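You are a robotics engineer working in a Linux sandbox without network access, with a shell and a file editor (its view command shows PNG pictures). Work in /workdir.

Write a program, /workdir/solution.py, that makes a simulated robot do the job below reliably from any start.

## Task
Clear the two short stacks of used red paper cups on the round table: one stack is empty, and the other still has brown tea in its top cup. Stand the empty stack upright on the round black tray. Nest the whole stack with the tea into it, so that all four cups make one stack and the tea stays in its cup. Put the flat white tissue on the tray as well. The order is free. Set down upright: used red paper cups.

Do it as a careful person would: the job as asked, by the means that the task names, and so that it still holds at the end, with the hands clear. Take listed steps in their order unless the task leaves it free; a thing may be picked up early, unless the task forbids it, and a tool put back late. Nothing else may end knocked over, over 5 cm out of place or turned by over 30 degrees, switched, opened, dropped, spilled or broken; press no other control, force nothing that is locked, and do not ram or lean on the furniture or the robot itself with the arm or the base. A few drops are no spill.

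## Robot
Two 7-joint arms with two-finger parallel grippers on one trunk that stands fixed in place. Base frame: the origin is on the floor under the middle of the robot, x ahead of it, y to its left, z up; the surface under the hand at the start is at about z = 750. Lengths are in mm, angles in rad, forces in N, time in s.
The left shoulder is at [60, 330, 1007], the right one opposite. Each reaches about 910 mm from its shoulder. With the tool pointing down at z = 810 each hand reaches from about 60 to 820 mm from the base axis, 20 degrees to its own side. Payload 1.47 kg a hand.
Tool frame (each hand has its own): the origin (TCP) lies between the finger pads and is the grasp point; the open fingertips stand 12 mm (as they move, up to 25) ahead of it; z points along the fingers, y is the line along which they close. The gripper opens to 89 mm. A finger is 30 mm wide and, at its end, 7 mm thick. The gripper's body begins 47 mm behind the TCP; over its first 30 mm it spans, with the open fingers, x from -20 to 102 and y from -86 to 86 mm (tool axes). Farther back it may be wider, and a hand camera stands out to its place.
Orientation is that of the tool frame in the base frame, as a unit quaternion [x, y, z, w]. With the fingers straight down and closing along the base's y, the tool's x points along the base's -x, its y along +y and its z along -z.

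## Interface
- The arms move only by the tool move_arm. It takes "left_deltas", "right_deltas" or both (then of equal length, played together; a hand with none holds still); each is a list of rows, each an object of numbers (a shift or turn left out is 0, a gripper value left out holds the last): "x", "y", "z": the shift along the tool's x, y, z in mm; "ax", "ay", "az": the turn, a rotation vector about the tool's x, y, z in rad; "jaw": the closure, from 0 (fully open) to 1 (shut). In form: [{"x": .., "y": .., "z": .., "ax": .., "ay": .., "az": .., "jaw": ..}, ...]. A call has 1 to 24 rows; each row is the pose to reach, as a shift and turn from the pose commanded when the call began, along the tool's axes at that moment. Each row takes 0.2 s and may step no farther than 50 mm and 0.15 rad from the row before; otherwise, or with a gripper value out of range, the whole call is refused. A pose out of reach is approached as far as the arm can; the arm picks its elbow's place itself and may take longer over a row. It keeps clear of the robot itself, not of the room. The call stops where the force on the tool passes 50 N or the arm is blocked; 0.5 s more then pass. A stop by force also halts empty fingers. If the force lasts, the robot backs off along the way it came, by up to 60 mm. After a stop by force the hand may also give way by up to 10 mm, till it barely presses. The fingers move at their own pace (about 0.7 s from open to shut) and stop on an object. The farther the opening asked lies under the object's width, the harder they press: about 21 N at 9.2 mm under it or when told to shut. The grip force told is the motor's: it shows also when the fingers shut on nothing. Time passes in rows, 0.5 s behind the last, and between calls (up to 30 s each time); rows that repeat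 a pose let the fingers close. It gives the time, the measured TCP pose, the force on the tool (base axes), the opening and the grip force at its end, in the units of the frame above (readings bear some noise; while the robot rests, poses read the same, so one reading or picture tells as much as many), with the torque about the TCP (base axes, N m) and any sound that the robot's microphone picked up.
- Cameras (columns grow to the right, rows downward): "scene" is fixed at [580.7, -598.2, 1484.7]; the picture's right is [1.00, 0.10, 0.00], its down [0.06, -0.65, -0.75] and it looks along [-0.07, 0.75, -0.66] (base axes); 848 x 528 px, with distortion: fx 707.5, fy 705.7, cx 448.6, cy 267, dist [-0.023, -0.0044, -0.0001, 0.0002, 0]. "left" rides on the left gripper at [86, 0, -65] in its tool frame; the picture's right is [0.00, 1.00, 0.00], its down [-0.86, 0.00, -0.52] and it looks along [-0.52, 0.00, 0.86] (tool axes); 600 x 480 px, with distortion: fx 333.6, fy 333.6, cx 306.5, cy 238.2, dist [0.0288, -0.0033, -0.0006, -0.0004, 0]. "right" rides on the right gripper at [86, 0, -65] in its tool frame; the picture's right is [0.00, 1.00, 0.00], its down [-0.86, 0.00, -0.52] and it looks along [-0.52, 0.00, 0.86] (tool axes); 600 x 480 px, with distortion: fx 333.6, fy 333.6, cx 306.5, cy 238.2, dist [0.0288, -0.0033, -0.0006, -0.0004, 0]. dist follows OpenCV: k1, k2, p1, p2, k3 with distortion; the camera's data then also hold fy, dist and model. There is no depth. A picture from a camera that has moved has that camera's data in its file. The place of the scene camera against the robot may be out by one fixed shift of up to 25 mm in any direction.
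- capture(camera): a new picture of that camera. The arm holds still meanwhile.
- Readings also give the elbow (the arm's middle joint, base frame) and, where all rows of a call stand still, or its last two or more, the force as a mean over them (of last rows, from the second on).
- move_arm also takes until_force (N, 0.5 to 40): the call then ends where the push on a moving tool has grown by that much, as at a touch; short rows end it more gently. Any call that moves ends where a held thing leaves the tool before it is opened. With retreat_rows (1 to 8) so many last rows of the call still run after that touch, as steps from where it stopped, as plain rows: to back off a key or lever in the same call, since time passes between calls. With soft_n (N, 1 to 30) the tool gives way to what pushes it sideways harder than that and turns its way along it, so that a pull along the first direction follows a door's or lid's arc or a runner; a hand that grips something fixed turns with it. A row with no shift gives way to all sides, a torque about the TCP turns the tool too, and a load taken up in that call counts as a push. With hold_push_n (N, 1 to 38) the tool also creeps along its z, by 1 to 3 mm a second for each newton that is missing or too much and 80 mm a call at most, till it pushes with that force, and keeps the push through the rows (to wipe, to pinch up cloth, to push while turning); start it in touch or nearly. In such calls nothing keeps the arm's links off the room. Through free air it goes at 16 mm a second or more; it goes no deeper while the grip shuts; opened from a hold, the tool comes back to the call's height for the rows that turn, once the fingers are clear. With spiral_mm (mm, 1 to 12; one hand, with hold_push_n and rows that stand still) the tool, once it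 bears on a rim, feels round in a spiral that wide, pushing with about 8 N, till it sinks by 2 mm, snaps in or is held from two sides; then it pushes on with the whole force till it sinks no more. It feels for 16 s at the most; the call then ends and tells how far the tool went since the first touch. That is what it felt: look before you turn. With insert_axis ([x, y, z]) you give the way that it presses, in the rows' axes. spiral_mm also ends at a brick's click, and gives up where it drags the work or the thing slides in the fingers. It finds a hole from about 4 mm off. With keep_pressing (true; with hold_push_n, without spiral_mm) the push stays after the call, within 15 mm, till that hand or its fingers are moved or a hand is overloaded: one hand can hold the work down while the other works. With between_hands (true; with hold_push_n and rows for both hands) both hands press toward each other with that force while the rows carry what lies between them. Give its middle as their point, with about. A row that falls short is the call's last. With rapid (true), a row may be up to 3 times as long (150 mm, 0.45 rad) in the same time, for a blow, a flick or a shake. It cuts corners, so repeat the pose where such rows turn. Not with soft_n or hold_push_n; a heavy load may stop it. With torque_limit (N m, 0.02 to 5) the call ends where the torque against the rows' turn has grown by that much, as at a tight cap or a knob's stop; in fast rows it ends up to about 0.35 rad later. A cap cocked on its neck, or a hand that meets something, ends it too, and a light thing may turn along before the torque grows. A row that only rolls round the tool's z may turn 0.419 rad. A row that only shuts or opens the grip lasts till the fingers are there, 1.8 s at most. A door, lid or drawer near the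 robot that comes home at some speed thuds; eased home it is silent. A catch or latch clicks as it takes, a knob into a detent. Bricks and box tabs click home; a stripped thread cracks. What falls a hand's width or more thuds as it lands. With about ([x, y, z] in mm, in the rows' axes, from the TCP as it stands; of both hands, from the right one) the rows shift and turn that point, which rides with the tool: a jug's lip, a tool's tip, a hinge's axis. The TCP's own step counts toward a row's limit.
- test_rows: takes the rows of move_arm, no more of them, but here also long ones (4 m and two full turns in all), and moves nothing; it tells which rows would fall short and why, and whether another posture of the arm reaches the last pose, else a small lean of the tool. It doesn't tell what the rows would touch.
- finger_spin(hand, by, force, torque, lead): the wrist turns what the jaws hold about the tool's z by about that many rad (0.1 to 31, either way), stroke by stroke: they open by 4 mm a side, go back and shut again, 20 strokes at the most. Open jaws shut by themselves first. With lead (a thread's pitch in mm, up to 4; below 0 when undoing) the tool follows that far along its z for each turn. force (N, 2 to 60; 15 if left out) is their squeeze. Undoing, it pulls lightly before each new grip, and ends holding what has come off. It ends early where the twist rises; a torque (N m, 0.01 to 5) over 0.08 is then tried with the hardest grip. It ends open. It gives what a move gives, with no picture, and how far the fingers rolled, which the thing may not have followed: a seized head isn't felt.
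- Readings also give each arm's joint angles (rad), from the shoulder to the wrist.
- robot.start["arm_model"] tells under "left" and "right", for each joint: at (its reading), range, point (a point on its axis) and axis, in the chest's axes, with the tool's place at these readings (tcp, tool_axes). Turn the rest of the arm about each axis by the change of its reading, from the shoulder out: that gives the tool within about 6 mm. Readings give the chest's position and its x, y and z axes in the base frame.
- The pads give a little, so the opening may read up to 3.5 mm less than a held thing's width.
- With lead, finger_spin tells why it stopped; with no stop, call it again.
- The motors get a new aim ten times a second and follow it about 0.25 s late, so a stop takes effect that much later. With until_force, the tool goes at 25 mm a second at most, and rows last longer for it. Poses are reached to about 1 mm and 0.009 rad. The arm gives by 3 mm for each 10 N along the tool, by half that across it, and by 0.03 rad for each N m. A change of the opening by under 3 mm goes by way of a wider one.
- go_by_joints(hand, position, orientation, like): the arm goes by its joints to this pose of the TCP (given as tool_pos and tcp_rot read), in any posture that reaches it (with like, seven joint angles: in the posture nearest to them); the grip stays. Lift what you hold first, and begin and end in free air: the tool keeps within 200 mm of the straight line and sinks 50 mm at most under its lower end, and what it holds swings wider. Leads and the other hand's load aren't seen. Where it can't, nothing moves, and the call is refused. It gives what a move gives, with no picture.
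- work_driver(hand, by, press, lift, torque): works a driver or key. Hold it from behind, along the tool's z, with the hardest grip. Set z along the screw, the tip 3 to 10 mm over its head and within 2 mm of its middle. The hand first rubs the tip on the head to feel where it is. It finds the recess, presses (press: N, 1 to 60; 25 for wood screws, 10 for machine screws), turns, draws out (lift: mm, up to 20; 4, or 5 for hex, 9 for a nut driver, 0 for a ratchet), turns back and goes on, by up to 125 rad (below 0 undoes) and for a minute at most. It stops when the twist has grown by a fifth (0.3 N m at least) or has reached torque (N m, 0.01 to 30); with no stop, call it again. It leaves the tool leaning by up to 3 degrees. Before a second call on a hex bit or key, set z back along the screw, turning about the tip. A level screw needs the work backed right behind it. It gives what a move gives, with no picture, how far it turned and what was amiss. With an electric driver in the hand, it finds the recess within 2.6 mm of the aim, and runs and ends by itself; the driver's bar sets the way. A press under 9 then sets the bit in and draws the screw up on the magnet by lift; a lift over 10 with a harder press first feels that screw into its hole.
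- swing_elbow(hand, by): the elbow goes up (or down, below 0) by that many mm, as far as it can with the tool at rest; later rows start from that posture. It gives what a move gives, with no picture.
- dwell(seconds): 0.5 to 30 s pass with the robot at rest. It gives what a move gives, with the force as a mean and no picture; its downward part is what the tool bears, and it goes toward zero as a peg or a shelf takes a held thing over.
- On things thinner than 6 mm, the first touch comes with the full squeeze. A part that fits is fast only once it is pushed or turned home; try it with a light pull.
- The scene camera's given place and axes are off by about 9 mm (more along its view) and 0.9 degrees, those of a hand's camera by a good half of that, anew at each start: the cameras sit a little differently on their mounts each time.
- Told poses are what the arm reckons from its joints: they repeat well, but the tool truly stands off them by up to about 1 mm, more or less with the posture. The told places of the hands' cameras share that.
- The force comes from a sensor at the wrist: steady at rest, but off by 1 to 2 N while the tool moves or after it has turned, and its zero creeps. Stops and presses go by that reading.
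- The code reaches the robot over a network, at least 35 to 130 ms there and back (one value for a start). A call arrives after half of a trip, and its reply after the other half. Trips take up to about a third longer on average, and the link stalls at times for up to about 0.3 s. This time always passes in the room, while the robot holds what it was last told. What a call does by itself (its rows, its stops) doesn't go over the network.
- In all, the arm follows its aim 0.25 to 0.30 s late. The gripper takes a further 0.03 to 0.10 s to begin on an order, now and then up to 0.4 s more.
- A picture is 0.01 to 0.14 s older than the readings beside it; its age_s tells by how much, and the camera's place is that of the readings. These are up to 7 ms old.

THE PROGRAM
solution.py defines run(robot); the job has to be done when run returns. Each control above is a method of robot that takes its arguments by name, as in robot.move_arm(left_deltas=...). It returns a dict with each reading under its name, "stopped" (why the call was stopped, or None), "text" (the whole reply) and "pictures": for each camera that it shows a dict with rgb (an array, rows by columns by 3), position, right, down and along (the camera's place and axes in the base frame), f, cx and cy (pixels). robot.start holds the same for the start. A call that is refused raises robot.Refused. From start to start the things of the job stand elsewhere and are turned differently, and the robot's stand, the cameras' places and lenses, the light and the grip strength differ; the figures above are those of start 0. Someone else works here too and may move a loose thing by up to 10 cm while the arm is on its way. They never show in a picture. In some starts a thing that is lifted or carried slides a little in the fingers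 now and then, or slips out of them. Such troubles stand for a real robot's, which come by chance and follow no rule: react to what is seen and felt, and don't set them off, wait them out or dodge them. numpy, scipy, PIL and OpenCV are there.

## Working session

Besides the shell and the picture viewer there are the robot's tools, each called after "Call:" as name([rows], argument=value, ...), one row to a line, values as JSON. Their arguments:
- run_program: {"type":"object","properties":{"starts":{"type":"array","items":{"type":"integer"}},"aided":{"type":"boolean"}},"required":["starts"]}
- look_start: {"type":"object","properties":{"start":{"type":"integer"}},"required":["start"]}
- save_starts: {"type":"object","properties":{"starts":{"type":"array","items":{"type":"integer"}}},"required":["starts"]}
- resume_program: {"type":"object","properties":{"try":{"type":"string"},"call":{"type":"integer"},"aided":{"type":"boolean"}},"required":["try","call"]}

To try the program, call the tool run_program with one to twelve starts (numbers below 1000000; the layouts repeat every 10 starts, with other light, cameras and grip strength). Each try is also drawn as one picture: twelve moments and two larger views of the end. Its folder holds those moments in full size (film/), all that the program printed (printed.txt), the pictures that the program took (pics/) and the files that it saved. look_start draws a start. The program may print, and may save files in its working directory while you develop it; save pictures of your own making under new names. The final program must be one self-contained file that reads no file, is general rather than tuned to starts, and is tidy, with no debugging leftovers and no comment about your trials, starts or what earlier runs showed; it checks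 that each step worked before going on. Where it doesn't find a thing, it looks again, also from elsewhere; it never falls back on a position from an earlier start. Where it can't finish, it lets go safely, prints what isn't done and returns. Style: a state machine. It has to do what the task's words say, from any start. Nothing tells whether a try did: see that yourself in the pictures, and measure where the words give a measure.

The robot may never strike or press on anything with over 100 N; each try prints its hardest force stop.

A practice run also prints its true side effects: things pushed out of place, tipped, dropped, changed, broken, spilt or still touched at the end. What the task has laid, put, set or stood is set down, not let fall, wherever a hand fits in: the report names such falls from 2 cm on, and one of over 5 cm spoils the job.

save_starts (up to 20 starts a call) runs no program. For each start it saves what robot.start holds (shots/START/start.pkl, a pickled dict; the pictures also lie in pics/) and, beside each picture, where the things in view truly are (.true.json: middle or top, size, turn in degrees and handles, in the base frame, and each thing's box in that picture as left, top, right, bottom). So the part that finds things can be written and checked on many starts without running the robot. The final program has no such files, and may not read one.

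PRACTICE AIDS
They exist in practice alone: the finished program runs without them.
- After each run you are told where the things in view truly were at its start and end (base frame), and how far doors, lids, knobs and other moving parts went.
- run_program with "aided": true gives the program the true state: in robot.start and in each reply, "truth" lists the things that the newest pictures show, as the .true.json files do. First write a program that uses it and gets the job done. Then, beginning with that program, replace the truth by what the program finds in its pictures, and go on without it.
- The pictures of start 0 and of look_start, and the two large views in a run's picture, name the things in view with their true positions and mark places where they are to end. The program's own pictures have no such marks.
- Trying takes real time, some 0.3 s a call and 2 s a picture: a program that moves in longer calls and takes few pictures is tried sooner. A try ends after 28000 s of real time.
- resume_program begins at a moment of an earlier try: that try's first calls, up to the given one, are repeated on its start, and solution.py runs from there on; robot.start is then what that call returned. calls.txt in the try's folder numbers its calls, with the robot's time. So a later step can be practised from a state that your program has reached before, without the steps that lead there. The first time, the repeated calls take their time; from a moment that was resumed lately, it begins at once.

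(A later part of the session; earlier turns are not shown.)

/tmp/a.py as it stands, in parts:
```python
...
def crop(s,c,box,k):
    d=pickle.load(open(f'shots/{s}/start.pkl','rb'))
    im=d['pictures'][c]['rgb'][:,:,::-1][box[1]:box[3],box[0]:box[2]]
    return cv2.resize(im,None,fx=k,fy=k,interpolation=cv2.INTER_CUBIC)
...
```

View /workdir/runs/034_start514/film.png

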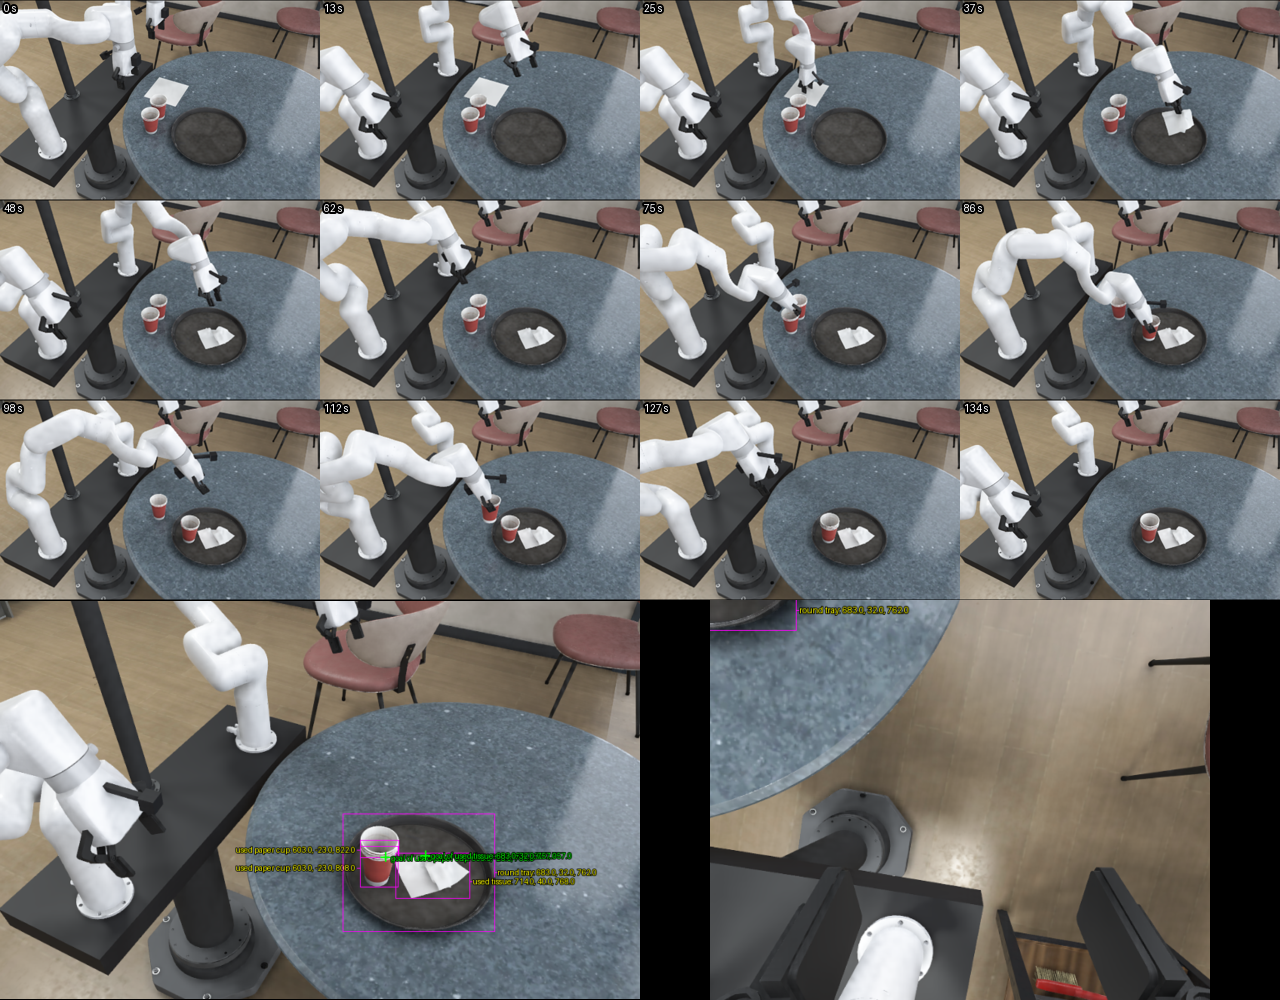

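Call:
run_program(starts=[600,611,622,633,644,655,666,677,688,699,710,721], aided=false)

```text
start 600: the program ran to its end; ended at 145 s after 82 calls; force stops 0; side effects: none; picture: runs/035_start600/film.png
truly, at the start (base frame, mm): used paper cup middle [420.0, -46.0, 804.0], turned 15.0 degrees; round tray middle [753.0, 113.0, 762.0], turned -6.0 degrees; used paper cup middle [413.0, 52.0, 804.0], turned 120.0 degrees; cup a top [420.0, -46.0, 764.0], turned -90.0 degrees; used tissue middle [365.0, 246.0, 750.0], its own corners [[270.0, 341.0, 750.0], [270.0, 151.0, 750.0], [460.0, 151.0, 750.0], [460.0, 341.0, 750.0]], 100% lying open; lipstick-stained paper cup middle [420.0, -46.0, 811.0], turned -90.0 degrees; paper cup of cold tea middle [413.0, 52.0, 811.0], turned -90.0 degrees
truly, at the end (base frame, mm): used paper cup middle [682.0, 77.0, 808.0], turned -40.0 degrees; round tray middle [753.0, 113.0, 762.0], turned -6.0 degrees; used paper cup middle [682.0, 77.0, 822.0], turned 106.0 degrees; cup a top [682.0, 77.0, 768.0], turned -145.0 degrees; used tissue middle [789.0, 110.0, 768.0], its own corners [[781.0, 190.0, 759.0], [780.0, 41.0, 755.0], [775.0, 54.0, 755.0], [876.0, 93.0, 757.0]], 36% lying open
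Done.

start 611: the program ran to its end; ended at 146 s after 82 calls; force stops 0; side effects: none; picture: runs/035_start611/film.png
truly, at the start (base frame, mm): used paper cup middle [470.0, -46.0, 804.0], turned 15.0 degrees; round tray middle [776.0, -9.0, 762.0], turned 14.0 degrees; used paper cup middle [463.0, 52.0, 804.0], turned 120.0 degrees; cup a top [470.0, -46.0, 764.0], turned -90.0 degrees; used tissue middle [415.0, 246.0, 750.0], its own corners [[320.0, 341.0, 750.0], [320.0, 151.0, 750.0], [510.0, 151.0, 750.0], [510.0, 341.0, 750.0]], 100% lying open; paper cup of cold tea middle [463.0, 52.0, 811.0], turned -90.0 degrees; lipstick-stained paper cup middle [470.0, -46.0, 811.0], turned -90.0 degrees
truly, at the end (base frame, mm): used paper cup middle [697.0, -26.0, 808.0], turned -44.0 degrees; round tray middle [776.0, -9.0, 762.0], turned 14.0 degrees; used paper cup middle [697.0, -25.0, 822.0], turned 104.0 degrees; cup a top [697.0, -26.0, 768.0], turned -149.0 degrees; used tissue middle [813.0, 1.0, 767.0], its own corners [[766.0, 70.0, 757.0], [757.0, -74.0, 759.0], [895.0, 30.0, 754.0], [819.0, -64.0, 754.0]], 46% lying open
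Done.

start 622: the program ran to its end; ended at 148 s after 82 calls; force stops 0; side effects: none; picture: runs/035_start622/film.png
truly, at the start (base frame, mm): used paper cup middle [420.0, -46.0, 804.0], turned 15.0 degrees; round tray middle [735.0, 112.0, 762.0], turned -167.0 degrees; used paper cup middle [413.0, 52.0, 804.0], turned 120.0 degrees; cup a top [420.0, -46.0, 764.0], turned -90.0 degrees; used tissue middle [365.0, 246.0, 750.0], its own corners [[270.0, 341.0, 750.0], [270.0, 151.0, 750.0], [460.0, 151.0, 750.0], [460.0, 341.0, 750.0]], 100% lying open; lipstick-stained paper cup middle [420.0, -46.0, 811.0], turned -90.0 degrees; paper cup of cold tea middle [413.0, 52.0, 811.0], turned -90.0 degrees
truly, at the end (base frame, mm): used paper cup middle [662.0, 80.0, 808.0], turned -40.0 degrees; round tray middle [735.0, 112.0, 762.0], turned -167.0 degrees; used paper cup middle [661.0, 80.0, 822.0], turned 107.0 degrees; cup a top [661.0, 80.0, 768.0], turned -145.0 degrees; used tissue middle [774.0, 137.0, 768.0], its own corners [[706.0, 181.0, 756.0], [726.0, 59.0, 755.0], [845.0, 169.0, 754.0], [862.0, 122.0, 754.0]], 44% lying open
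Done.

start 633: the program ran to its end; ended at 147 s after 83 calls; force stops 0; side effects: none; picture: runs/035_start633/film.png
truly, at the start (base frame, mm): used paper cup middle [420.0, -46.0, 804.0], turned 15.0 degrees; round tray middle [712.0, -4.0, 762.0], turned -113.0 degrees; used paper cup middle [413.0, 52.0, 804.0], turned 120.0 degrees; cup a top [420.0, -46.0, 764.0], turned -90.0 degrees; used tissue middle [365.0, 246.0, 750.0], its own corners [[270.0, 341.0, 750.0], [270.0, 151.0, 750.0], [460.0, 151.0, 750.0], [460.0, 341.0, 750.0]], 100% lying open; lipstick-stained paper cup middle [420.0, -46.0, 811.0], turned -90.0 degrees; paper cup of cold tea middle [413.0, 52.0, 811.0], turned -90.0 degrees
truly, at the end (base frame, mm): used paper cup middle [623.0, 32.0, 808.0], turned -40.0 degrees; round tray middle [712.0, -4.0, 762.0], turned -113.0 degrees; used paper cup middle [623.0, 32.0, 822.0], turned 99.0 degrees; cup a top [624.0, 32.0, 768.0], turned -145.0 degrees; used tissue middle [740.0, -21.0, 768.0], its own corners [[675.0, 22.0, 770.0], [708.0, -56.0, 766.0], [782.0, -91.0, 754.0], [803.0, 37.0, 754.0]], 36% lying open
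Done.

start 644: the program ran to its end; ended at 142 s after 82 calls; force stops 0; side effects: none; picture: runs/035_start644/film.png
truly, at the start (base frame, mm): used paper cup middle [420.0, -46.0, 804.0], turned 15.0 degrees; round tray middle [683.0, 32.0, 762.0], turned -175.0 degrees; used paper cup middle [413.0, 52.0, 804.0], turned 120.0 degrees; cup a top [420.0, -46.0, 764.0], turned -90.0 degrees; used tissue middle [365.0, 246.0, 750.0], its own corners [[270.0, 341.0, 750.0], [270.0, 151.0, 750.0], [460.0, 151.0, 750.0], [460.0, 341.0, 750.0]], 100% lying open; lipstick-stained paper cup middle [420.0, -46.0, 811.0], turned -90.0 degrees; paper cup of cold tea middle [413.0, 52.0, 811.0], turned -90.0 degrees
truly, at the end (base frame, mm): used paper cup middle [621.0, -4.0, 808.0], turned -43.0 degrees; round tray middle [683.0, 32.0, 762.0], turned -175.0 degrees; used paper cup middle [621.0, -5.0, 822.0], turned 102.0 degrees; cup a top [621.0, -5.0, 768.0], turned -148.0 degrees; used tissue middle [736.0, 61.0, 765.0], its own corners [[641.0, 104.0, 758.0], [754.0, 3.0, 756.0], [809.0, -26.0, 754.0], [759.0, 138.0, 764.0]], 41% lying open
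Done.

start 655: the program ran to its end; ended at 144 s after 82 calls; force stops 0; side effects: none; picture: runs/035_start655/film.png
truly, at the start (base frame, mm): used paper cup middle [470.0, -46.0, 804.0], turned 15.0 degrees; round tray middle [777.0, -38.0, 762.0], turned -4.0 degrees; used paper cup middle [463.0, 52.0, 804.0], turned 120.0 degrees; cup a top [470.0, -46.0, 764.0], turned -90.0 degrees; used tissue middle [415.0, 246.0, 750.0], its own corners [[320.0, 341.0, 750.0], [320.0, 151.0, 750.0], [510.0, 151.0, 750.0], [510.0, 341.0, 750.0]], 100% lying open; lipstick-stained paper cup middle [470.0, -46.0, 811.0], turned -90.0 degrees; paper cup of cold tea middle [463.0, 52.0, 811.0], turned -90.0 degrees
truly, at the end (base frame, mm): used paper cup middle [714.0, -64.0, 808.0], turned -47.0 degrees; round tray middle [777.0, -38.0, 762.0], turned -4.0 degrees; used paper cup middle [713.0, -64.0, 822.0], turned 100.0 degrees; cup a top [713.0, -64.0, 768.0], turned -152.0 degrees; used tissue middle [823.0, -17.0, 764.0], its own corners [[744.0, 28.0, 770.0], [814.0, -55.0, 755.0], [908.0, -61.0, 754.0], [875.0, 20.0, 754.0]], 41% lying open
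Done.

start 666: the program ran to its end; ended at 149 s after 81 calls; force stops 0; side effects: none; picture: runs/035_start666/film.png
truly, at the start (base frame, mm): used paper cup middle [420.0, -46.0, 804.0], turned 15.0 degrees; round tray middle [718.0, 67.0, 762.0], turned -102.0 degrees; used paper cup middle [413.0, 52.0, 804.0], turned 120.0 degrees; cup a top [420.0, -46.0, 764.0], turned -90.0 degrees; used tissue middle [365.0, 246.0, 750.0], its own corners [[270.0, 341.0, 750.0], [270.0, 151.0, 750.0], [460.0, 151.0, 750.0], [460.0, 341.0, 750.0]], 100% lying open; lipstick-stained paper cup middle [420.0, -46.0, 811.0], turned -90.0 degrees; paper cup of cold tea middle [413.0, 52.0, 811.0], turned -90.0 degrees
truly, at the end (base frame, mm): used paper cup middle [648.0, 1.0, 808.0], turned -34.0 degrees; round tray middle [718.0, 67.0, 762.0], turned -102.0 degrees; used paper cup middle [648.0, 1.0, 822.0], turned 100.0 degrees; cup a top [648.0, 1.0, 768.0], turned -139.0 degrees; used tissue middle [750.0, 70.0, 769.0], its own corners [[712.0, 67.0, 773.0], [718.0, 27.0, 760.0], [828.0, 122.0, 754.0], [817.0, 28.0, 754.0]], 37% lying open
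Done.

start 677: the program ran to its end; ended at 149 s after 82 calls; force stops 0; side effects: none; picture: runs/035_start677/film.png
truly, at the start (base frame, mm): used paper cup middle [420.0, -46.0, 804.0], turned 15.0 degrees; round tray middle [714.0, 111.0, 762.0], turned -70.0 degrees; used paper cup middle [413.0, 52.0, 804.0], turned 120.0 degrees; cup a top [420.0, -46.0, 764.0], turned -90.0 degrees; used tissue middle [365.0, 246.0, 750.0], its own corners [[270.0, 341.0, 750.0], [270.0, 151.0, 750.0], [460.0, 151.0, 750.0], [460.0, 341.0, 750.0]], 100% lying open; lipstick-stained paper cup middle [420.0, -46.0, 811.0], turned -90.0 degrees; paper cup of cold tea middle [413.0, 52.0, 811.0], turned -90.0 degrees
truly, at the end (base frame, mm): used paper cup middle [645.0, 94.0, 808.0], turned -28.0 degrees; round tray middle [714.0, 111.0, 762.0], turned -70.0 degrees; used paper cup middle [645.0, 94.0, 822.0], turned 115.0 degrees; cup a top [645.0, 94.0, 768.0], turned -135.0 degrees; used tissue middle [750.0, 122.0, 765.0], its own corners [[684.0, 180.0, 754.0], [696.0, 67.0, 761.0], [861.0, 89.0, 757.0], [818.0, 172.0, 754.0]], 56% lying open
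Done.

start 688: the program ran to its end; ended at 151 s after 82 calls; force stops 0; side effects: none; picture: runs/035_start688/film.png
truly, at the start (base frame, mm): used paper cup middle [470.0, 4.0, 804.0], turned 15.0 degrees; round tray middle [762.0, -100.0, 762.0], turned -165.0 degrees; used paper cup middle [463.0, 102.0, 804.0], turned 120.0 degrees; cup a top [470.0, 4.0, 764.0], turned -90.0 degrees; used tissue middle [415.0, 296.0, 750.0], its own corners [[320.0, 391.0, 750.0], [320.0, 201.0, 750.0], [510.0, 201.0, 750.0], [510.0, 391.0, 750.0]], 100% lying open; lipstick-stained paper cup middle [470.0, 4.0, 811.0], turned -90.0 degrees; paper cup of cold tea middle [463.0, 102.0, 811.0], turned -90.0 degrees
truly, at the end (base frame, mm): used paper cup middle [665.0, -133.0, 808.0], turned -56.0 degrees; round tray middle [762.0, -100.0, 762.0], turned -165.0 degrees; used paper cup middle [665.0, -133.0, 822.0], turned 91.0 degrees; cup a top [665.0, -133.0, 768.0], turned -162.0 degrees; used tissue middle [781.0, -95.0, 762.0], its own corners [[716.0, 5.0, 755.0], [732.0, -173.0, 755.0], [770.0, -179.0, 754.0], [888.0, -64.0, 754.0]], 67% lying open
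Done.

start 699: the program ran to its end; ended at 155 s after 83 calls; force stops 0; side effects: none; picture: runs/035_start699/film.png
truly, at the start (base frame, mm): used paper cup middle [420.0, -46.0, 804.0], turned 15.0 degrees; round tray middle [742.0, 54.0, 762.0], turned 175.0 degrees; used paper cup middle [413.0, 52.0, 804.0], turned 120.0 degrees; cup a top [420.0, -46.0, 764.0], turned -90.0 degrees; used tissue middle [365.0, 246.0, 750.0], its own corners [[270.0, 341.0, 750.0], [270.0, 151.0, 750.0], [460.0, 151.0, 750.0], [460.0, 341.0, 750.0]], 100% lying open; lipstick-stained paper cup middle [420.0, -46.0, 811.0], turned -90.0 degrees; paper cup of cold tea middle [413.0, 52.0, 811.0], turned -90.0 degrees
truly, at the end (base frame, mm): used paper cup middle [648.0, 61.0, 808.0], turned -39.0 degrees; round tray middle [742.0, 54.0, 762.0], turned 175.0 degrees; used paper cup middle [648.0, 61.0, 822.0], turned 106.0 degrees; cup a top [648.0, 61.0, 768.0], turned -144.0 degrees; used tissue middle [780.0, 42.0, 768.0], its own corners [[741.0, 69.0, 765.0], [756.0, 2.0, 765.0], [811.0, -25.0, 755.0], [875.0, 75.0, 755.0]], 33% lying open
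Done.

start 710: the program ran to its end; ended at 148 s after 82 calls; force stops 0; side effects: none; picture: runs/035_start710/film.png
truly, at the start (base frame, mm): used paper cup middle [420.0, -46.0, 804.0], turned 15.0 degrees; round tray middle [753.0, 113.0, 762.0], turned -6.0 degrees; used paper cup middle [413.0, 52.0, 804.0], turned 120.0 degrees; cup a top [420.0, -46.0, 764.0], turned -90.0 degrees; used tissue middle [365.0, 246.0, 750.0], its own corners [[270.0, 341.0, 750.0], [270.0, 151.0, 750.0], [460.0, 151.0, 750.0], [460.0, 341.0, 750.0]], 100% lying open; lipstick-stained paper cup middle [420.0, -46.0, 811.0], turned -90.0 degrees; paper cup of cold tea middle [413.0, 52.0, 811.0], turned -90.0 degrees
truly, at the end (base frame, mm): used paper cup middle [674.0, 70.0, 808.0], turned -40.0 degrees; round tray middle [753.0, 113.0, 762.0], turned -6.0 degrees; used paper cup middle [674.0, 70.0, 822.0], turned 104.0 degrees; cup a top [673.0, 70.0, 768.0], turned -145.0 degrees; used tissue middle [782.0, 125.0, 766.0], its own corners [[707.0, 142.0, 754.0], [731.0, 43.0, 758.0], [881.0, 139.0, 754.0], [783.0, 79.0, 757.0]], 44% lying open
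Done.

start 721: the program ran to its end; ended at 145 s after 82 calls; force stops 0; side effects: none; picture: runs/035_start721/film.png
truly, at the start (base frame, mm): used paper cup middle [470.0, -46.0, 804.0], turned 15.0 degrees; round tray middle [776.0, -9.0, 762.0], turned 14.0 degrees; used paper cup middle [463.0, 52.0, 804.0], turned 120.0 degrees; used tissue middle [415.0, 246.0, 750.0], its own corners [[320.0, 341.0, 750.0], [320.0, 151.0, 750.0], [510.0, 151.0, 750.0], [510.0, 341.0, 750.0]], 100% lying open; lipstick-stained paper cup middle [470.0, -46.0, 811.0], turned -90.0 degrees; paper cup of cold tea middle [463.0, 52.0, 811.0], turned -90.0 degrees
truly, at the end (base frame, mm): used paper cup middle [681.0, -44.0, 808.0], turned -45.0 degrees; round tray middle [776.0, -9.0, 762.0], turned 14.0 degrees; used paper cup middle [681.0, -44.0, 822.0], turned 102.0 degrees; cup a top [681.0, -44.0, 768.0], turned -150.0 degrees; used tissue middle [809.0, -6.0, 768.0], its own corners [[801.0, 42.0, 773.0], [752.0, -80.0, 756.0], [887.0, 26.0, 754.0], [854.0, -32.0, 765.0]], 39% lying open
Done.
```

Call:
run_program(starts=[10432,23873,35214,47655,58096,61537,72978,84319,95760,107201,218642,329083], aided=false)

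```text
start 10432: the program ran to its end; ended at 253 s after 138 calls; force stops 0; side effects: cup r tipped; cup a tipped; cup used1 tipped; spilled 65 ml or g; something was spilt; picture: runs/036_start10432/film.png
truly, at the start (base frame, mm): used paper cup middle [420.0, -46.0, 804.0], turned 15.0 degrees; round tray middle [735.0, 112.0, 762.0], turned -167.0 degrees; used paper cup middle [413.0, 52.0, 804.0], turned 120.0 degrees; cup a top [420.0, -46.0, 764.0], turned -90.0 degrees; used tissue middle [365.0, 246.0, 750.0], its own corners [[270.0, 341.0, 750.0], [270.0, 151.0, 750.0], [460.0, 151.0, 750.0], [460.0, 341.0, 750.0]], 100% lying open; lipstick-stained paper cup middle [420.0, -46.0, 811.0], turned -90.0 degrees; paper cup of cold tea middle [413.0, 52.0, 811.0], turned -90.0 degrees
truly, at the end (base frame, mm): used paper cup middle [725.0, 54.0, 788.0], turned -167.0 degrees; round tray middle [735.0, 112.0, 762.0], turned -167.0 degrees; used paper cup middle [717.0, 71.0, 790.0], turned -150.0 degrees; cup a top [738.0, 22.0, 783.0], turned 22.0 degrees; used tissue middle [756.0, 118.0, 762.0], its own corners [[696.0, 195.0, 759.0], [703.0, 80.0, 754.0], [843.0, 118.0, 766.0], [804.0, 53.0, 755.0]], 34% lying open
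SURVEY: the tray and the stacks are not all to be seen
SURVEY: the tray and the stacks are not all to be seen
SURVEY: the tray and the stacks are not all to be seen
Not done: no stack is seen standing on the tray; the four cups are not seen as one stack with the tea on top.

start 23873: the program ran to its end; ended at 151 s after 84 calls; force stops 0; side effects: none; picture: runs/036_start23873/film.png
truly, at the start (base frame, mm): used paper cup middle [420.0, -46.0, 804.0], turned 15.0 degrees; round tray middle [712.0, -4.0, 762.0], turned -113.0 degrees; used paper cup middle [413.0, 52.0, 804.0], turned 120.0 degrees; cup a top [420.0, -46.0, 764.0], turned -90.0 degrees; used tissue middle [365.0, 246.0, 750.0], its own corners [[270.0, 341.0, 750.0], [270.0, 151.0, 750.0], [460.0, 151.0, 750.0], [460.0, 341.0, 750.0]], 100% lying open; lipstick-stained paper cup middle [420.0, -46.0, 811.0], turned -90.0 degrees; paper cup of cold tea middle [413.0, 52.0, 811.0], turned -90.0 degrees
truly, at the end (base frame, mm): used paper cup middle [626.0, -34.0, 808.0], turned -46.0 degrees; round tray middle [712.0, -4.0, 762.0], turned -113.0 degrees; used paper cup middle [625.0, -34.0, 822.0], turned 98.0 degrees; cup a top [626.0, -34.0, 768.0], turned -151.0 degrees; used tissue middle [738.0, 9.0, 765.0], its own corners [[673.0, 33.0, 756.0], [694.0, -64.0, 760.0], [825.0, 37.0, 754.0], [796.0, -6.0, 760.0]], 38% lying open
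Done.

start 35214: the program ran to its end; ended at 140 s after 82 calls; force stops 0; side effects: none; picture: runs/036_start35214/film.png
truly, at the start (base frame, mm): used paper cup middle [420.0, -46.0, 804.0], turned 15.0 degrees; round tray middle [683.0, 32.0, 762.0], turned -175.0 degrees; used paper cup middle [413.0, 52.0, 804.0], turned 120.0 degrees; used tissue middle [365.0, 246.0, 750.0], its own corners [[270.0, 341.0, 750.0], [270.0, 151.0, 750.0], [460.0, 151.0, 750.0], [460.0, 341.0, 750.0]], 100% lying open; paper cup of cold tea middle [413.0, 52.0, 811.0], turned -90.0 degrees; lipstick-stained paper cup middle [420.0, -46.0, 811.0], turned -90.0 degrees
truly, at the end (base frame, mm): used paper cup middle [612.0, -17.0, 808.0], turned -43.0 degrees; round tray middle [683.0, 32.0, 762.0], turned -175.0 degrees; used paper cup middle [613.0, -17.0, 822.0], turned 102.0 degrees; cup a top [613.0, -17.0, 768.0], turned -148.0 degrees; used tissue middle [713.0, 58.0, 766.0], its own corners [[633.0, 125.0, 755.0], [673.0, -28.0, 754.0], [783.0, 97.0, 754.0], [782.0, 16.0, 758.0]], 46% lying open
Done.

start 47655: the program ran to its end; ended at 149 s after 82 calls; force stops 0; side effects: none; picture: runs/036_start47655/film.png
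truly, at the start (base frame, mm): used paper cup middle [470.0, -46.0, 804.0], turned 15.0 degrees; round tray middle [777.0, -38.0, 762.0], turned -4.0 degrees; used paper cup middle [463.0, 52.0, 804.0], turned 120.0 degrees; used tissue middle [415.0, 246.0, 750.0], its own corners [[320.0, 341.0, 750.0], [320.0, 151.0, 750.0], [510.0, 151.0, 750.0], [510.0, 341.0, 750.0]], 100% lying open; lipstick-stained paper cup middle [470.0, -46.0, 811.0], turned -90.0 degrees; paper cup of cold tea middle [463.0, 52.0, 811.0], turned -90.0 degrees
truly, at the end (base frame, mm): used paper cup middle [711.0, -64.0, 808.0], turned -47.0 degrees; round tray middle [777.0, -38.0, 762.0], turned -4.0 degrees; used paper cup middle [711.0, -64.0, 822.0], turned 103.0 degrees; cup a top [711.0, -64.0, 768.0], turned -152.0 degrees; used tissue middle [822.0, -35.0, 767.0], its own corners [[786.0, 52.0, 774.0], [792.0, -95.0, 770.0], [881.0, -40.0, 755.0], [883.0, -81.0, 760.0]], 42% lying open
Done.

start 58096: the program ran to its end; ended at 136 s after 81 calls; force stops 0; side effects: none; picture: runs/036_start58096/film.png
truly, at the start (base frame, mm): used paper cup middle [420.0, -46.0, 804.0], turned 15.0 degrees; round tray middle [718.0, 67.0, 762.0], turned -102.0 degrees; used paper cup middle [413.0, 52.0, 804.0], turned 120.0 degrees; cup a top [420.0, -46.0, 764.0], turned -90.0 degrees; used tissue middle [365.0, 246.0, 750.0], its own corners [[270.0, 341.0, 750.0], [270.0, 151.0, 750.0], [460.0, 151.0, 750.0], [460.0, 341.0, 750.0]], 100% lying open; paper cup of cold tea middle [413.0, 52.0, 811.0], turned -90.0 degrees; lipstick-stained paper cup middle [420.0, -46.0, 811.0], turned -90.0 degrees
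truly, at the end (base frame, mm): used paper cup middle [652.0, 26.0, 808.0], turned -34.0 degrees; round tray middle [718.0, 67.0, 762.0], turned -102.0 degrees; used paper cup middle [652.0, 25.0, 822.0], turned 103.0 degrees; cup a top [652.0, 26.0, 768.0], turned -139.0 degrees; used tissue middle [769.0, 89.0, 767.0], its own corners [[745.0, 136.0, 755.0], [713.0, 23.0, 757.0], [829.0, 119.0, 754.0], [836.0, 67.0, 761.0]], 41% lying open
Done.

start 61537: the program ran to its end; ended at 145 s after 82 calls; force stops 0; side effects: none; picture: runs/036_start61537/film.png
truly, at the start (base frame, mm): used paper cup middle [420.0, -46.0, 804.0], turned 15.0 degrees; round tray middle [714.0, 111.0, 762.0], turned -70.0 degrees; used paper cup middle [413.0, 52.0, 804.0], turned 120.0 degrees; cup a top [420.0, -46.0, 764.0], turned -90.0 degrees; used tissue middle [365.0, 246.0, 750.0], its own corners [[270.0, 341.0, 750.0], [270.0, 151.0, 750.0], [460.0, 151.0, 750.0], [460.0, 341.0, 750.0]], 100% lying open; lipstick-stained paper cup middle [420.0, -46.0, 811.0], turned -90.0 degrees; paper cup of cold tea middle [413.0, 52.0, 811.0], turned -90.0 degrees
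truly, at the end (base frame, mm): used paper cup middle [642.0, 71.0, 808.0], turned -40.0 degrees; round tray middle [714.0, 111.0, 762.0], turned -70.0 degrees; used paper cup middle [642.0, 71.0, 822.0], turned 106.0 degrees; cup a top [642.0, 71.0, 768.0], turned -145.0 degrees; used tissue middle [746.0, 135.0, 766.0], its own corners [[656.0, 156.0, 756.0], [722.0, 49.0, 756.0], [819.0, 188.0, 754.0], [817.0, 122.0, 762.0]], 41% lying open
Done.

start 72978: the program ran to its end; ended at 147 s after 82 calls; force stops 0; side effects: none; picture: runs/036_start72978/film.png
truly, at the start (base frame, mm): used paper cup middle [470.0, 4.0, 804.0], turned 15.0 degrees; round tray middle [762.0, -100.0, 762.0], turned -165.0 degrees; used paper cup middle [463.0, 102.0, 804.0], turned 120.0 degrees; cup a top [470.0, 4.0, 764.0], turned -90.0 degrees; used tissue middle [415.0, 296.0, 750.0], its own corners [[320.0, 391.0, 750.0], [320.0, 201.0, 750.0], [510.0, 201.0, 750.0], [510.0, 391.0, 750.0]], 100% lying open; lipstick-stained paper cup middle [470.0, 4.0, 811.0], turned -90.0 degrees; paper cup of cold tea middle [463.0, 102.0, 811.0], turned -90.0 degrees
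truly, at the end (base frame, mm): used paper cup middle [662.0, -118.0, 808.0], turned -52.0 degrees; round tray middle [762.0, -100.0, 762.0], turned -165.0 degrees; used paper cup middle [662.0, -117.0, 822.0], turned 96.0 degrees; cup a top [662.0, -117.0, 768.0], turned -157.0 degrees; used tissue middle [790.0, -94.0, 768.0], its own corners [[772.0, -4.0, 764.0], [713.0, -149.0, 759.0], [881.0, -99.0, 754.0], [839.0, -157.0, 754.0]], 47% lying open
Done.

start 84319: the program ran to its end; ended at 146 s after 82 calls; force stops 0; side effects: none; picture: runs/036_start84319/film.png
truly, at the start (base frame, mm): used paper cup middle [420.0, -46.0, 804.0], turned 15.0 degrees; round tray middle [742.0, 54.0, 762.0], turned 175.0 degrees; used paper cup middle [413.0, 52.0, 804.0], turned 120.0 degrees; cup a top [420.0, -46.0, 764.0], turned -90.0 degrees; used tissue middle [365.0, 246.0, 750.0], its own corners [[270.0, 341.0, 750.0], [270.0, 151.0, 750.0], [460.0, 151.0, 750.0], [460.0, 341.0, 750.0]], 100% lying open; lipstick-stained paper cup middle [420.0, -46.0, 811.0], turned -90.0 degrees; paper cup of cold tea middle [413.0, 52.0, 811.0], turned -90.0 degrees
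truly, at the end (base frame, mm): used paper cup middle [672.0, 18.0, 808.0], turned -45.0 degrees; round tray middle [742.0, 54.0, 762.0], turned 175.0 degrees; used paper cup middle [672.0, 18.0, 822.0], turned 100.0 degrees; cup a top [672.0, 18.0, 768.0], turned -150.0 degrees; used tissue middle [782.0, 79.0, 766.0], its own corners [[722.0, 135.0, 756.0], [758.0, 3.0, 759.0], [834.0, 118.0, 754.0], [864.0, 91.0, 758.0]], 42% lying open
Done.

start 95760: the program ran to its end; ended at 152 s after 81 calls; force stops 0; side effects: none; picture: runs/036_start95760/film.png
truly, at the start (base frame, mm): used paper cup middle [420.0, -46.0, 804.0], turned 15.0 degrees; round tray middle [753.0, 113.0, 762.0], turned -6.0 degrees; used paper cup middle [413.0, 52.0, 804.0], turned 120.0 degrees; cup a top [420.0, -46.0, 764.0], turned -90.0 degrees; used tissue middle [365.0, 246.0, 750.0], its own corners [[270.0, 341.0, 750.0], [270.0, 151.0, 750.0], [460.0, 151.0, 750.0], [460.0, 341.0, 750.0]], 100% lying open; lipstick-stained paper cup middle [420.0, -46.0, 811.0], turned -90.0 degrees; paper cup of cold tea middle [413.0, 52.0, 811.0], turned -90.0 degrees
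truly, at the end (base frame, mm): used paper cup middle [687.0, 57.0, 808.0], turned -39.0 degrees; round tray middle [753.0, 113.0, 762.0], turned -6.0 degrees; used paper cup middle [687.0, 57.0, 822.0], turned 98.0 degrees; cup a top [687.0, 57.0, 768.0], turned -144.0 degrees; used tissue middle [793.0, 124.0, 767.0], its own corners [[715.0, 168.0, 761.0], [796.0, 44.0, 755.0], [829.0, 66.0, 754.0], [880.0, 169.0, 756.0]], 39% lying open
Done.

start 107201: the program ran to its end; ended at 158 s after 82 calls; force stops 0; side effects: none; picture: runs/036_start107201/film.png
truly, at the start (base frame, mm): used paper cup middle [470.0, -46.0, 804.0], turned 15.0 degrees; round tray middle [776.0, -9.0, 762.0], turned 14.0 degrees; used paper cup middle [463.0, 52.0, 804.0], turned 120.0 degrees; cup a top [470.0, -46.0, 764.0], turned -90.0 degrees; used tissue middle [415.0, 246.0, 750.0], its own corners [[320.0, 341.0, 750.0], [320.0, 151.0, 750.0], [510.0, 151.0, 750.0], [510.0, 341.0, 750.0]], 100% lying open; lipstick-stained paper cup middle [470.0, -46.0, 811.0], turned -90.0 degrees; paper cup of cold tea middle [463.0, 52.0, 811.0], turned -90.0 degrees
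truly, at the end (base frame, mm): used paper cup middle [692.0, -66.0, 808.0], turned -46.0 degrees; round tray middle [776.0, -9.0, 762.0], turned 14.0 degrees; used paper cup middle [692.0, -66.0, 822.0], turned 103.0 degrees; cup a top [692.0, -66.0, 768.0], turned -150.0 degrees; used tissue middle [815.0, -19.0, 766.0], its own corners [[764.0, -3.0, 762.0], [764.0, -89.0, 754.0], [912.0, -12.0, 754.0], [882.0, -49.0, 760.0]], 44% lying open
Done.

start 218642: the program ran to its end; ended at 146 s after 82 calls; force stops 0; side effects: none; picture: runs/036_start218642/film.png
truly, at the start (base frame, mm): used paper cup middle [420.0, -46.0, 804.0], turned 15.0 degrees; round tray middle [735.0, 112.0, 762.0], turned -167.0 degrees; used paper cup middle [413.0, 52.0, 804.0], turned 120.0 degrees; cup a top [420.0, -46.0, 764.0], turned -90.0 degrees; used tissue middle [365.0, 246.0, 750.0], its own corners [[270.0, 341.0, 750.0], [270.0, 151.0, 750.0], [460.0, 151.0, 750.0], [460.0, 341.0, 750.0]], 100% lying open; lipstick-stained paper cup middle [420.0, -46.0, 811.0], turned -90.0 degrees; paper cup of cold tea middle [413.0, 52.0, 811.0], turned -90.0 degrees
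truly, at the end (base frame, mm): used paper cup middle [674.0, 74.0, 808.0], turned -30.0 degrees; round tray middle [735.0, 112.0, 762.0], turned -167.0 degrees; used paper cup middle [673.0, 74.0, 822.0], turned 105.0 degrees; cup a top [674.0, 74.0, 768.0], turned -135.0 degrees; used tissue middle [776.0, 133.0, 766.0], its own corners [[698.0, 139.0, 768.0], [778.0, 127.0, 760.0], [865.0, 123.0, 754.0], [824.0, 167.0, 754.0]], 33% lying open
Done.

start 329083: the program ran to its end; ended at 146 s after 82 calls; force stops 0; side effects: none; picture: runs/036_start329083/film.png
truly, at the start (base frame, mm): used paper cup middle [420.0, -46.0, 804.0], turned 15.0 degrees; round tray middle [712.0, -4.0, 762.0], turned -113.0 degrees; used paper cup middle [413.0, 52.0, 804.0], turned 120.0 degrees; cup a top [420.0, -46.0, 764.0], turned -90.0 degrees; used tissue middle [365.0, 246.0, 750.0], its own corners [[270.0, 341.0, 750.0], [270.0, 151.0, 750.0], [460.0, 151.0, 750.0], [460.0, 341.0, 750.0]], 100% lying open; lipstick-stained paper cup middle [420.0, -46.0, 811.0], turned -90.0 degrees; paper cup of cold tea middle [413.0, 52.0, 811.0], turned -90.0 degrees
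truly, at the end (base frame, mm): used paper cup middle [638.0, -38.0, 808.0], turned -48.0 degrees; round tray middle [712.0, -4.0, 762.0], turned -113.0 degrees; used paper cup middle [637.0, -38.0, 822.0], turned 99.0 degrees; cup a top [637.0, -38.0, 768.0], turned -153.0 degrees; used tissue middle [751.0, 24.0, 766.0], its own corners [[655.0, 77.0, 760.0], [769.0, -10.0, 769.0], [734.0, -66.0, 754.0], [827.0, 83.0, 757.0]], 47% lying open
Done.
```

View /workdir/runs/036_start10432/film.png

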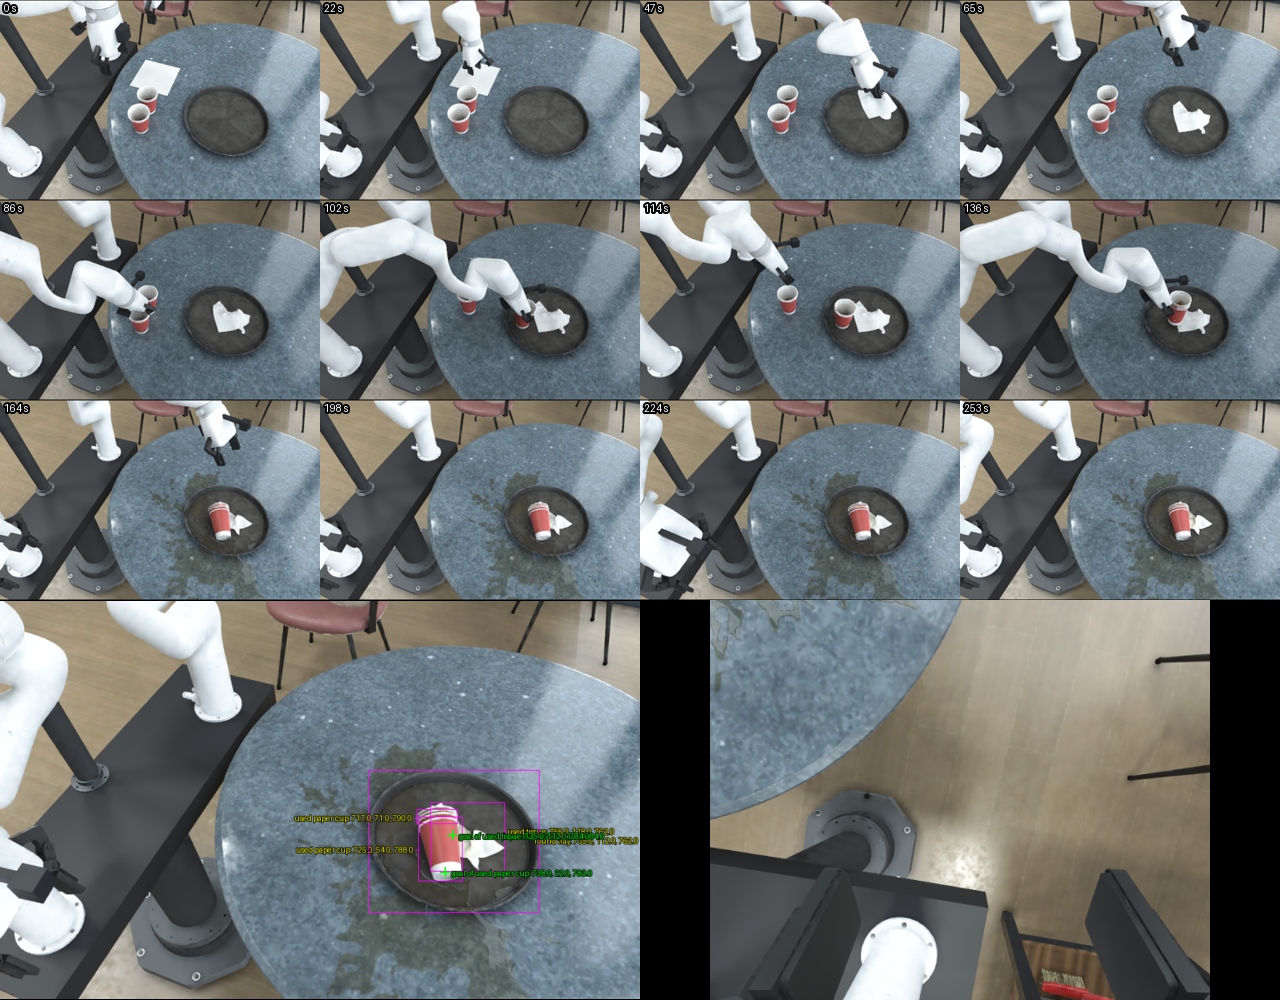

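```bash
cd /workdir && cmp solution.py final_v3.py && cd runs/036_start10432 && sed -n 56,85p calls.txt | tr '\n' ';'; echo; ls pics | grep png | tr '\n' ' '; ls film
```

```text
56 111.4 s move_arm;57 111.5 s capture;58 114.1 s move_arm;59 114.2 s capture;60 115.9 s move_arm;61 116.0 s capture;62 118.7 s move_arm;63 120.0 s move_arm;64 121.6 s move_arm;65 121.7 s capture;66 124.1 s move_arm;67 126.5 s move_arm;68 126.6 s capture;69 128.8 s move_arm;70 133.1 s move_arm;71 135.1 s move_arm;72 136.3 s move_arm;73 137.6 s move_arm;74 139.1 s move_arm;75 141.8 s move_arm;76 141.9 s capture;77 145.0 s move_arm;78 145.1 s capture;79 148.8 s move_arm;80 148.9 s capture;81 151.9 s move_arm;82 152.0 s capture;83 155.1 s move_arm;84 155.2 s capture;85 158.1 s move_arm;
000_left.png 000_right.png 000_scene.png 005_left.png 008_left.png 010_left.png 012_left.png 023_left.png 031_left.png 033_left.png 036_left.png 040_right.png 042_right.png 044_right.png 047_right.png 050_right.png 053_right.png 058_right.png 061_right.png 070_right.png 072_right.png 075_right.png 077_right.png 082_right.png 085_right.png 095_right.png 098_right.png 100_right.png 102_right.png 105_right.png 108_left.png 111_left.png 113_left.png 115_left.png 118_left.png 120_left.png 122_left.png 125_left.png 127_left.png 129_left.png 133_right.png 135_right.png 137_right.png 140_right.png 142_right.png 144_right.png 146_right.png 149_right.png 151_right.png 153_right.png 157_left.png 159_left.png 161_left.png 163_left.png 166_left.png 00_0s.png
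01_22s.png
02_47s.png
03_65s.png
04_86s.png
05_102s.png
06_114s.png
07_136s.png
08_164s.png
09_198s.png
10_224s.png
11_253s.png
```

```bash
cd /workdir/runs/036_start10432 && python -c "
from PIL import Image
W=Image.new('RGB',(1800,960))
for i,n in enumerate(['061_right','072_right','082_right','085_right']):
    W.paste(Image.open('pics/'+n+'.png').convert('RGB'),((i%3)*600,(i//3)*480))
for i,n in enumerate(['06_114s','07_136s']):
    im=Image.open('film/'+n+'.png').convert('RGB'); print(im.size)
    w,h=im.size
    W.paste(im.crop((int(.52*w),int(.36*h),int(.52*w)+int(.3*w),int(.36*h)+int(.24*w))).resize((600,480),Image.LANCZOS),((i+1)*600,480))
W.save('/workdir/pics/s10432.png')
"
cd /workdir && cat > solution.py <<'EOF'
def run(robot):
    r = robot.start
    tr = r.get("truth") or []
    if isinstance(tr, dict): tr = tr["things"]
    print(r["time"], r["right_tool_pos"], "w", r["right_grip_width"], "f", r["right_gripper_force"], r["right_ft_force"], r["right_torque"], r.get("stopped"),
          [(t["name"][:6], t.get("centre"), t.get("tilt")) for t in tr if "cup" in t["name"] and t.get("centre")])
    robot.capture(camera="right"); robot.capture(camera="scene")
EOF
```

```text
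(640, 400)
(640, 400)
```

View /workdir/pics/s10432.png

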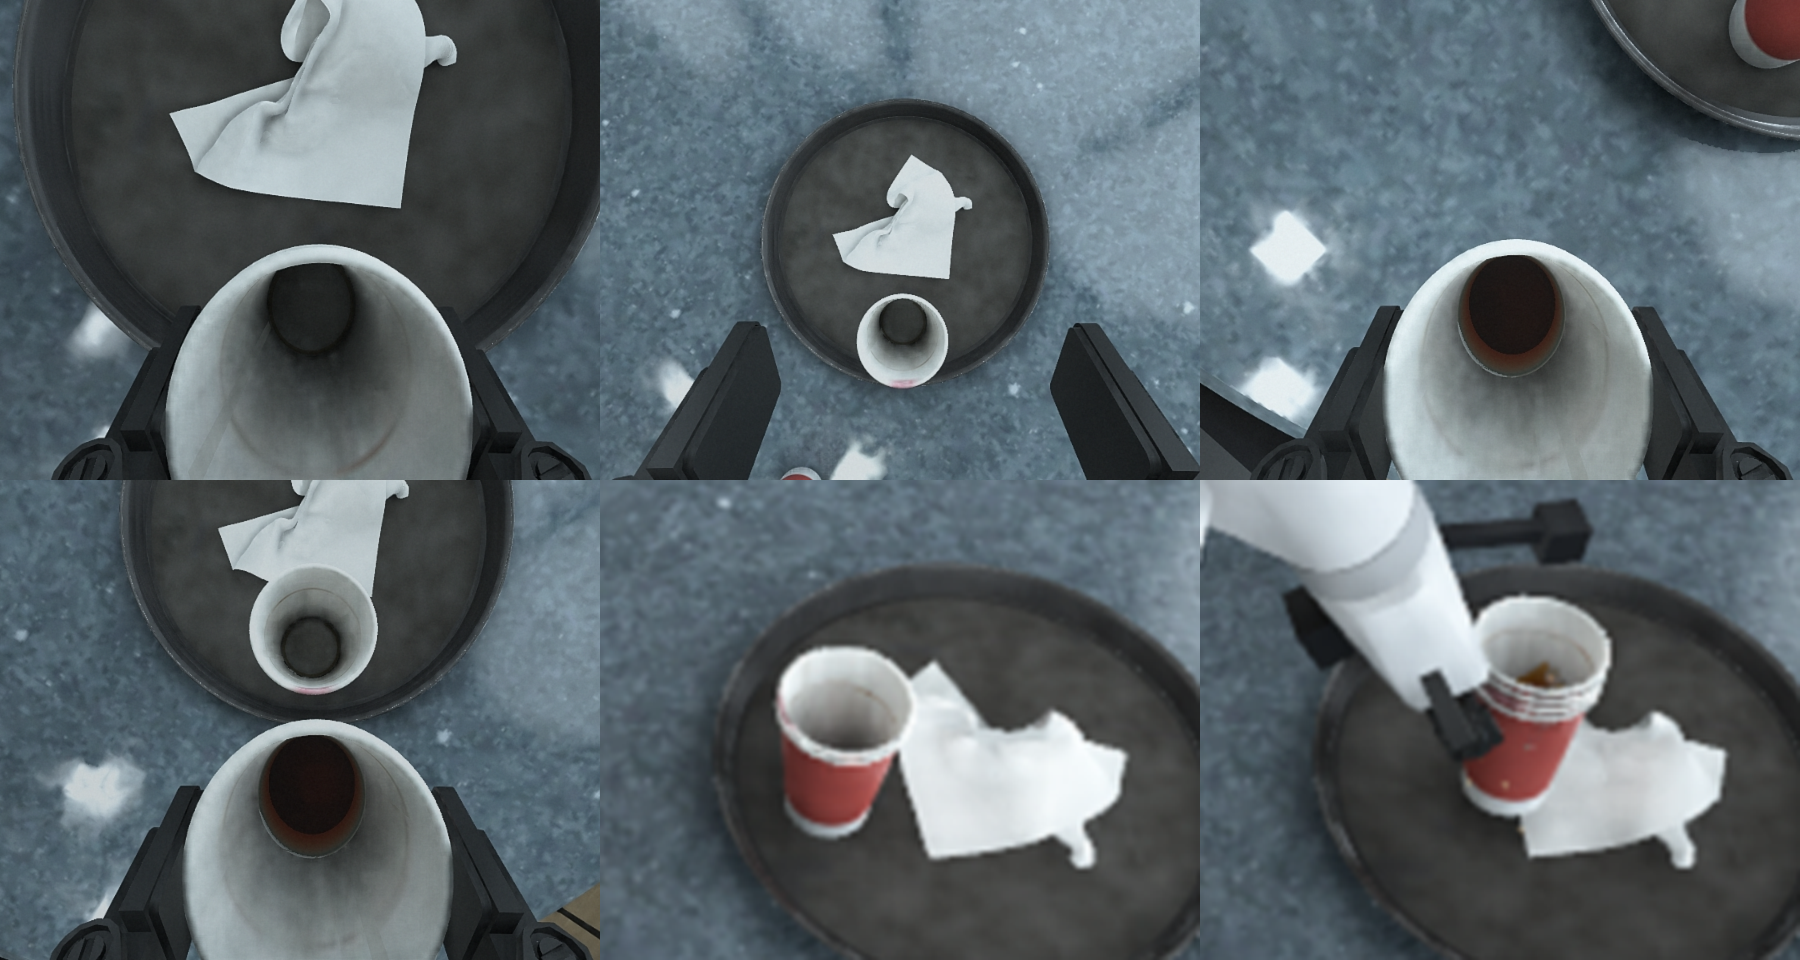

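Call:
resume_program(try="036_start10432", call=70, aided=true)

```text
start 10432: the program ran to its end; ended at 133 s after 2 calls; force stops 0; side effects: cup l is still touched; cup used1 is still touched; picture: runs/037_start10432/film.png
truly, at the start (base frame, mm): used paper cup middle [420.0, -46.0, 804.0], turned 15.0 degrees; round tray middle [735.0, 112.0, 762.0], turned -167.0 degrees; used paper cup middle [413.0, 52.0, 804.0], turned 120.0 degrees; cup a top [420.0, -46.0, 764.0], turned -90.0 degrees; used tissue middle [365.0, 246.0, 750.0], its own corners [[270.0, 341.0, 750.0], [270.0, 151.0, 750.0], [460.0, 151.0, 750.0], [460.0, 341.0, 750.0]], 100% lying open; lipstick-stained paper cup middle [420.0, -46.0, 811.0], turned -90.0 degrees; paper cup of cold tea middle [413.0, 52.0, 811.0], turned -90.0 degrees
truly, at the end (base frame, mm): used paper cup middle [648.0, 59.0, 808.0], turned -41.0 degrees; round tray middle [735.0, 112.0, 762.0], turned -167.0 degrees; used paper cup middle [647.0, 56.0, 852.0], turned 107.0 degrees; used tissue middle [758.0, 122.0, 768.0], its own corners [[690.0, 190.0, 767.0], [723.0, 39.0, 755.0], [831.0, 165.0, 754.0], [814.0, 63.0, 757.0]], 43% lying open; paper cup of cold tea middle [647.0, 56.0, 859.0], turned -103.0 degrees; lipstick-stained paper cup middle [648.0, 58.0, 815.0], turned -146.0 degrees
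133.1 [646.9, 56.8, 903.8] w 69.6 f 11.1 [-0.1, 0.0, -0.8] [0.0, -0.01, -0.01] None [('used p', [648.0, 59.0, 808.0], 0), ('used p', [647.0, 56.0, 852.0], 1), ('paper ', [647.0, 56.0, 859.0], 1), ('lipsti', [648.0, 58.0, 815.0], 0)]
```

Call:
resume_program(try="036_start10432", call=71, aided=true)

```text
start 10432: the program ran to its end; ended at 135 s after 2 calls; force stops 0; side effects: cup l is still touched; cup a is still touched; cup used1 is still touched; picture: runs/038_start10432/film.png
truly, at the start (base frame, mm): used paper cup middle [420.0, -46.0, 804.0], turned 15.0 degrees; round tray middle [735.0, 112.0, 762.0], turned -167.0 degrees; used paper cup middle [413.0, 52.0, 804.0], turned 120.0 degrees; cup a top [420.0, -46.0, 764.0], turned -90.0 degrees; used tissue middle [365.0, 246.0, 750.0], its own corners [[270.0, 341.0, 750.0], [270.0, 151.0, 750.0], [460.0, 151.0, 750.0], [460.0, 341.0, 750.0]], 100% lying open; lipstick-stained paper cup middle [420.0, -46.0, 811.0], turned -90.0 degrees; paper cup of cold tea middle [413.0, 52.0, 811.0], turned -90.0 degrees
truly, at the end (base frame, mm): used paper cup middle [648.0, 58.0, 808.0], turned -41.0 degrees; round tray middle [735.0, 112.0, 762.0], turned -167.0 degrees; used paper cup middle [647.0, 57.0, 841.0], turned 107.0 degrees; used tissue middle [758.0, 122.0, 768.0], its own corners [[690.0, 190.0, 767.0], [723.0, 39.0, 755.0], [831.0, 165.0, 754.0], [814.0, 63.0, 757.0]], 43% lying open; paper cup of cold tea middle [647.0, 57.0, 849.0], turned -103.0 degrees; lipstick-stained paper cup middle [647.0, 58.0, 815.0], turned -147.0 degrees
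135.1 [646.9, 57.3, 892.5] w 69.6 f 11.2 [0.2, -0.1, -0.6] [0.01, 0.03, 0.02] stopped in row 7 (right hand): the force on the tool changed by as much as was asked; the commanded pose now lies on the row's line, as far along as the tool got [('used p', [648.0, 58.0, 808.0], 0), ('used p', [647.0, 57.0, 841.0], 1), ('paper ', [647.0, 57.0, 848.0], 1), ('lipsti', [647.0, 58.0, 815.0], 0)]
```

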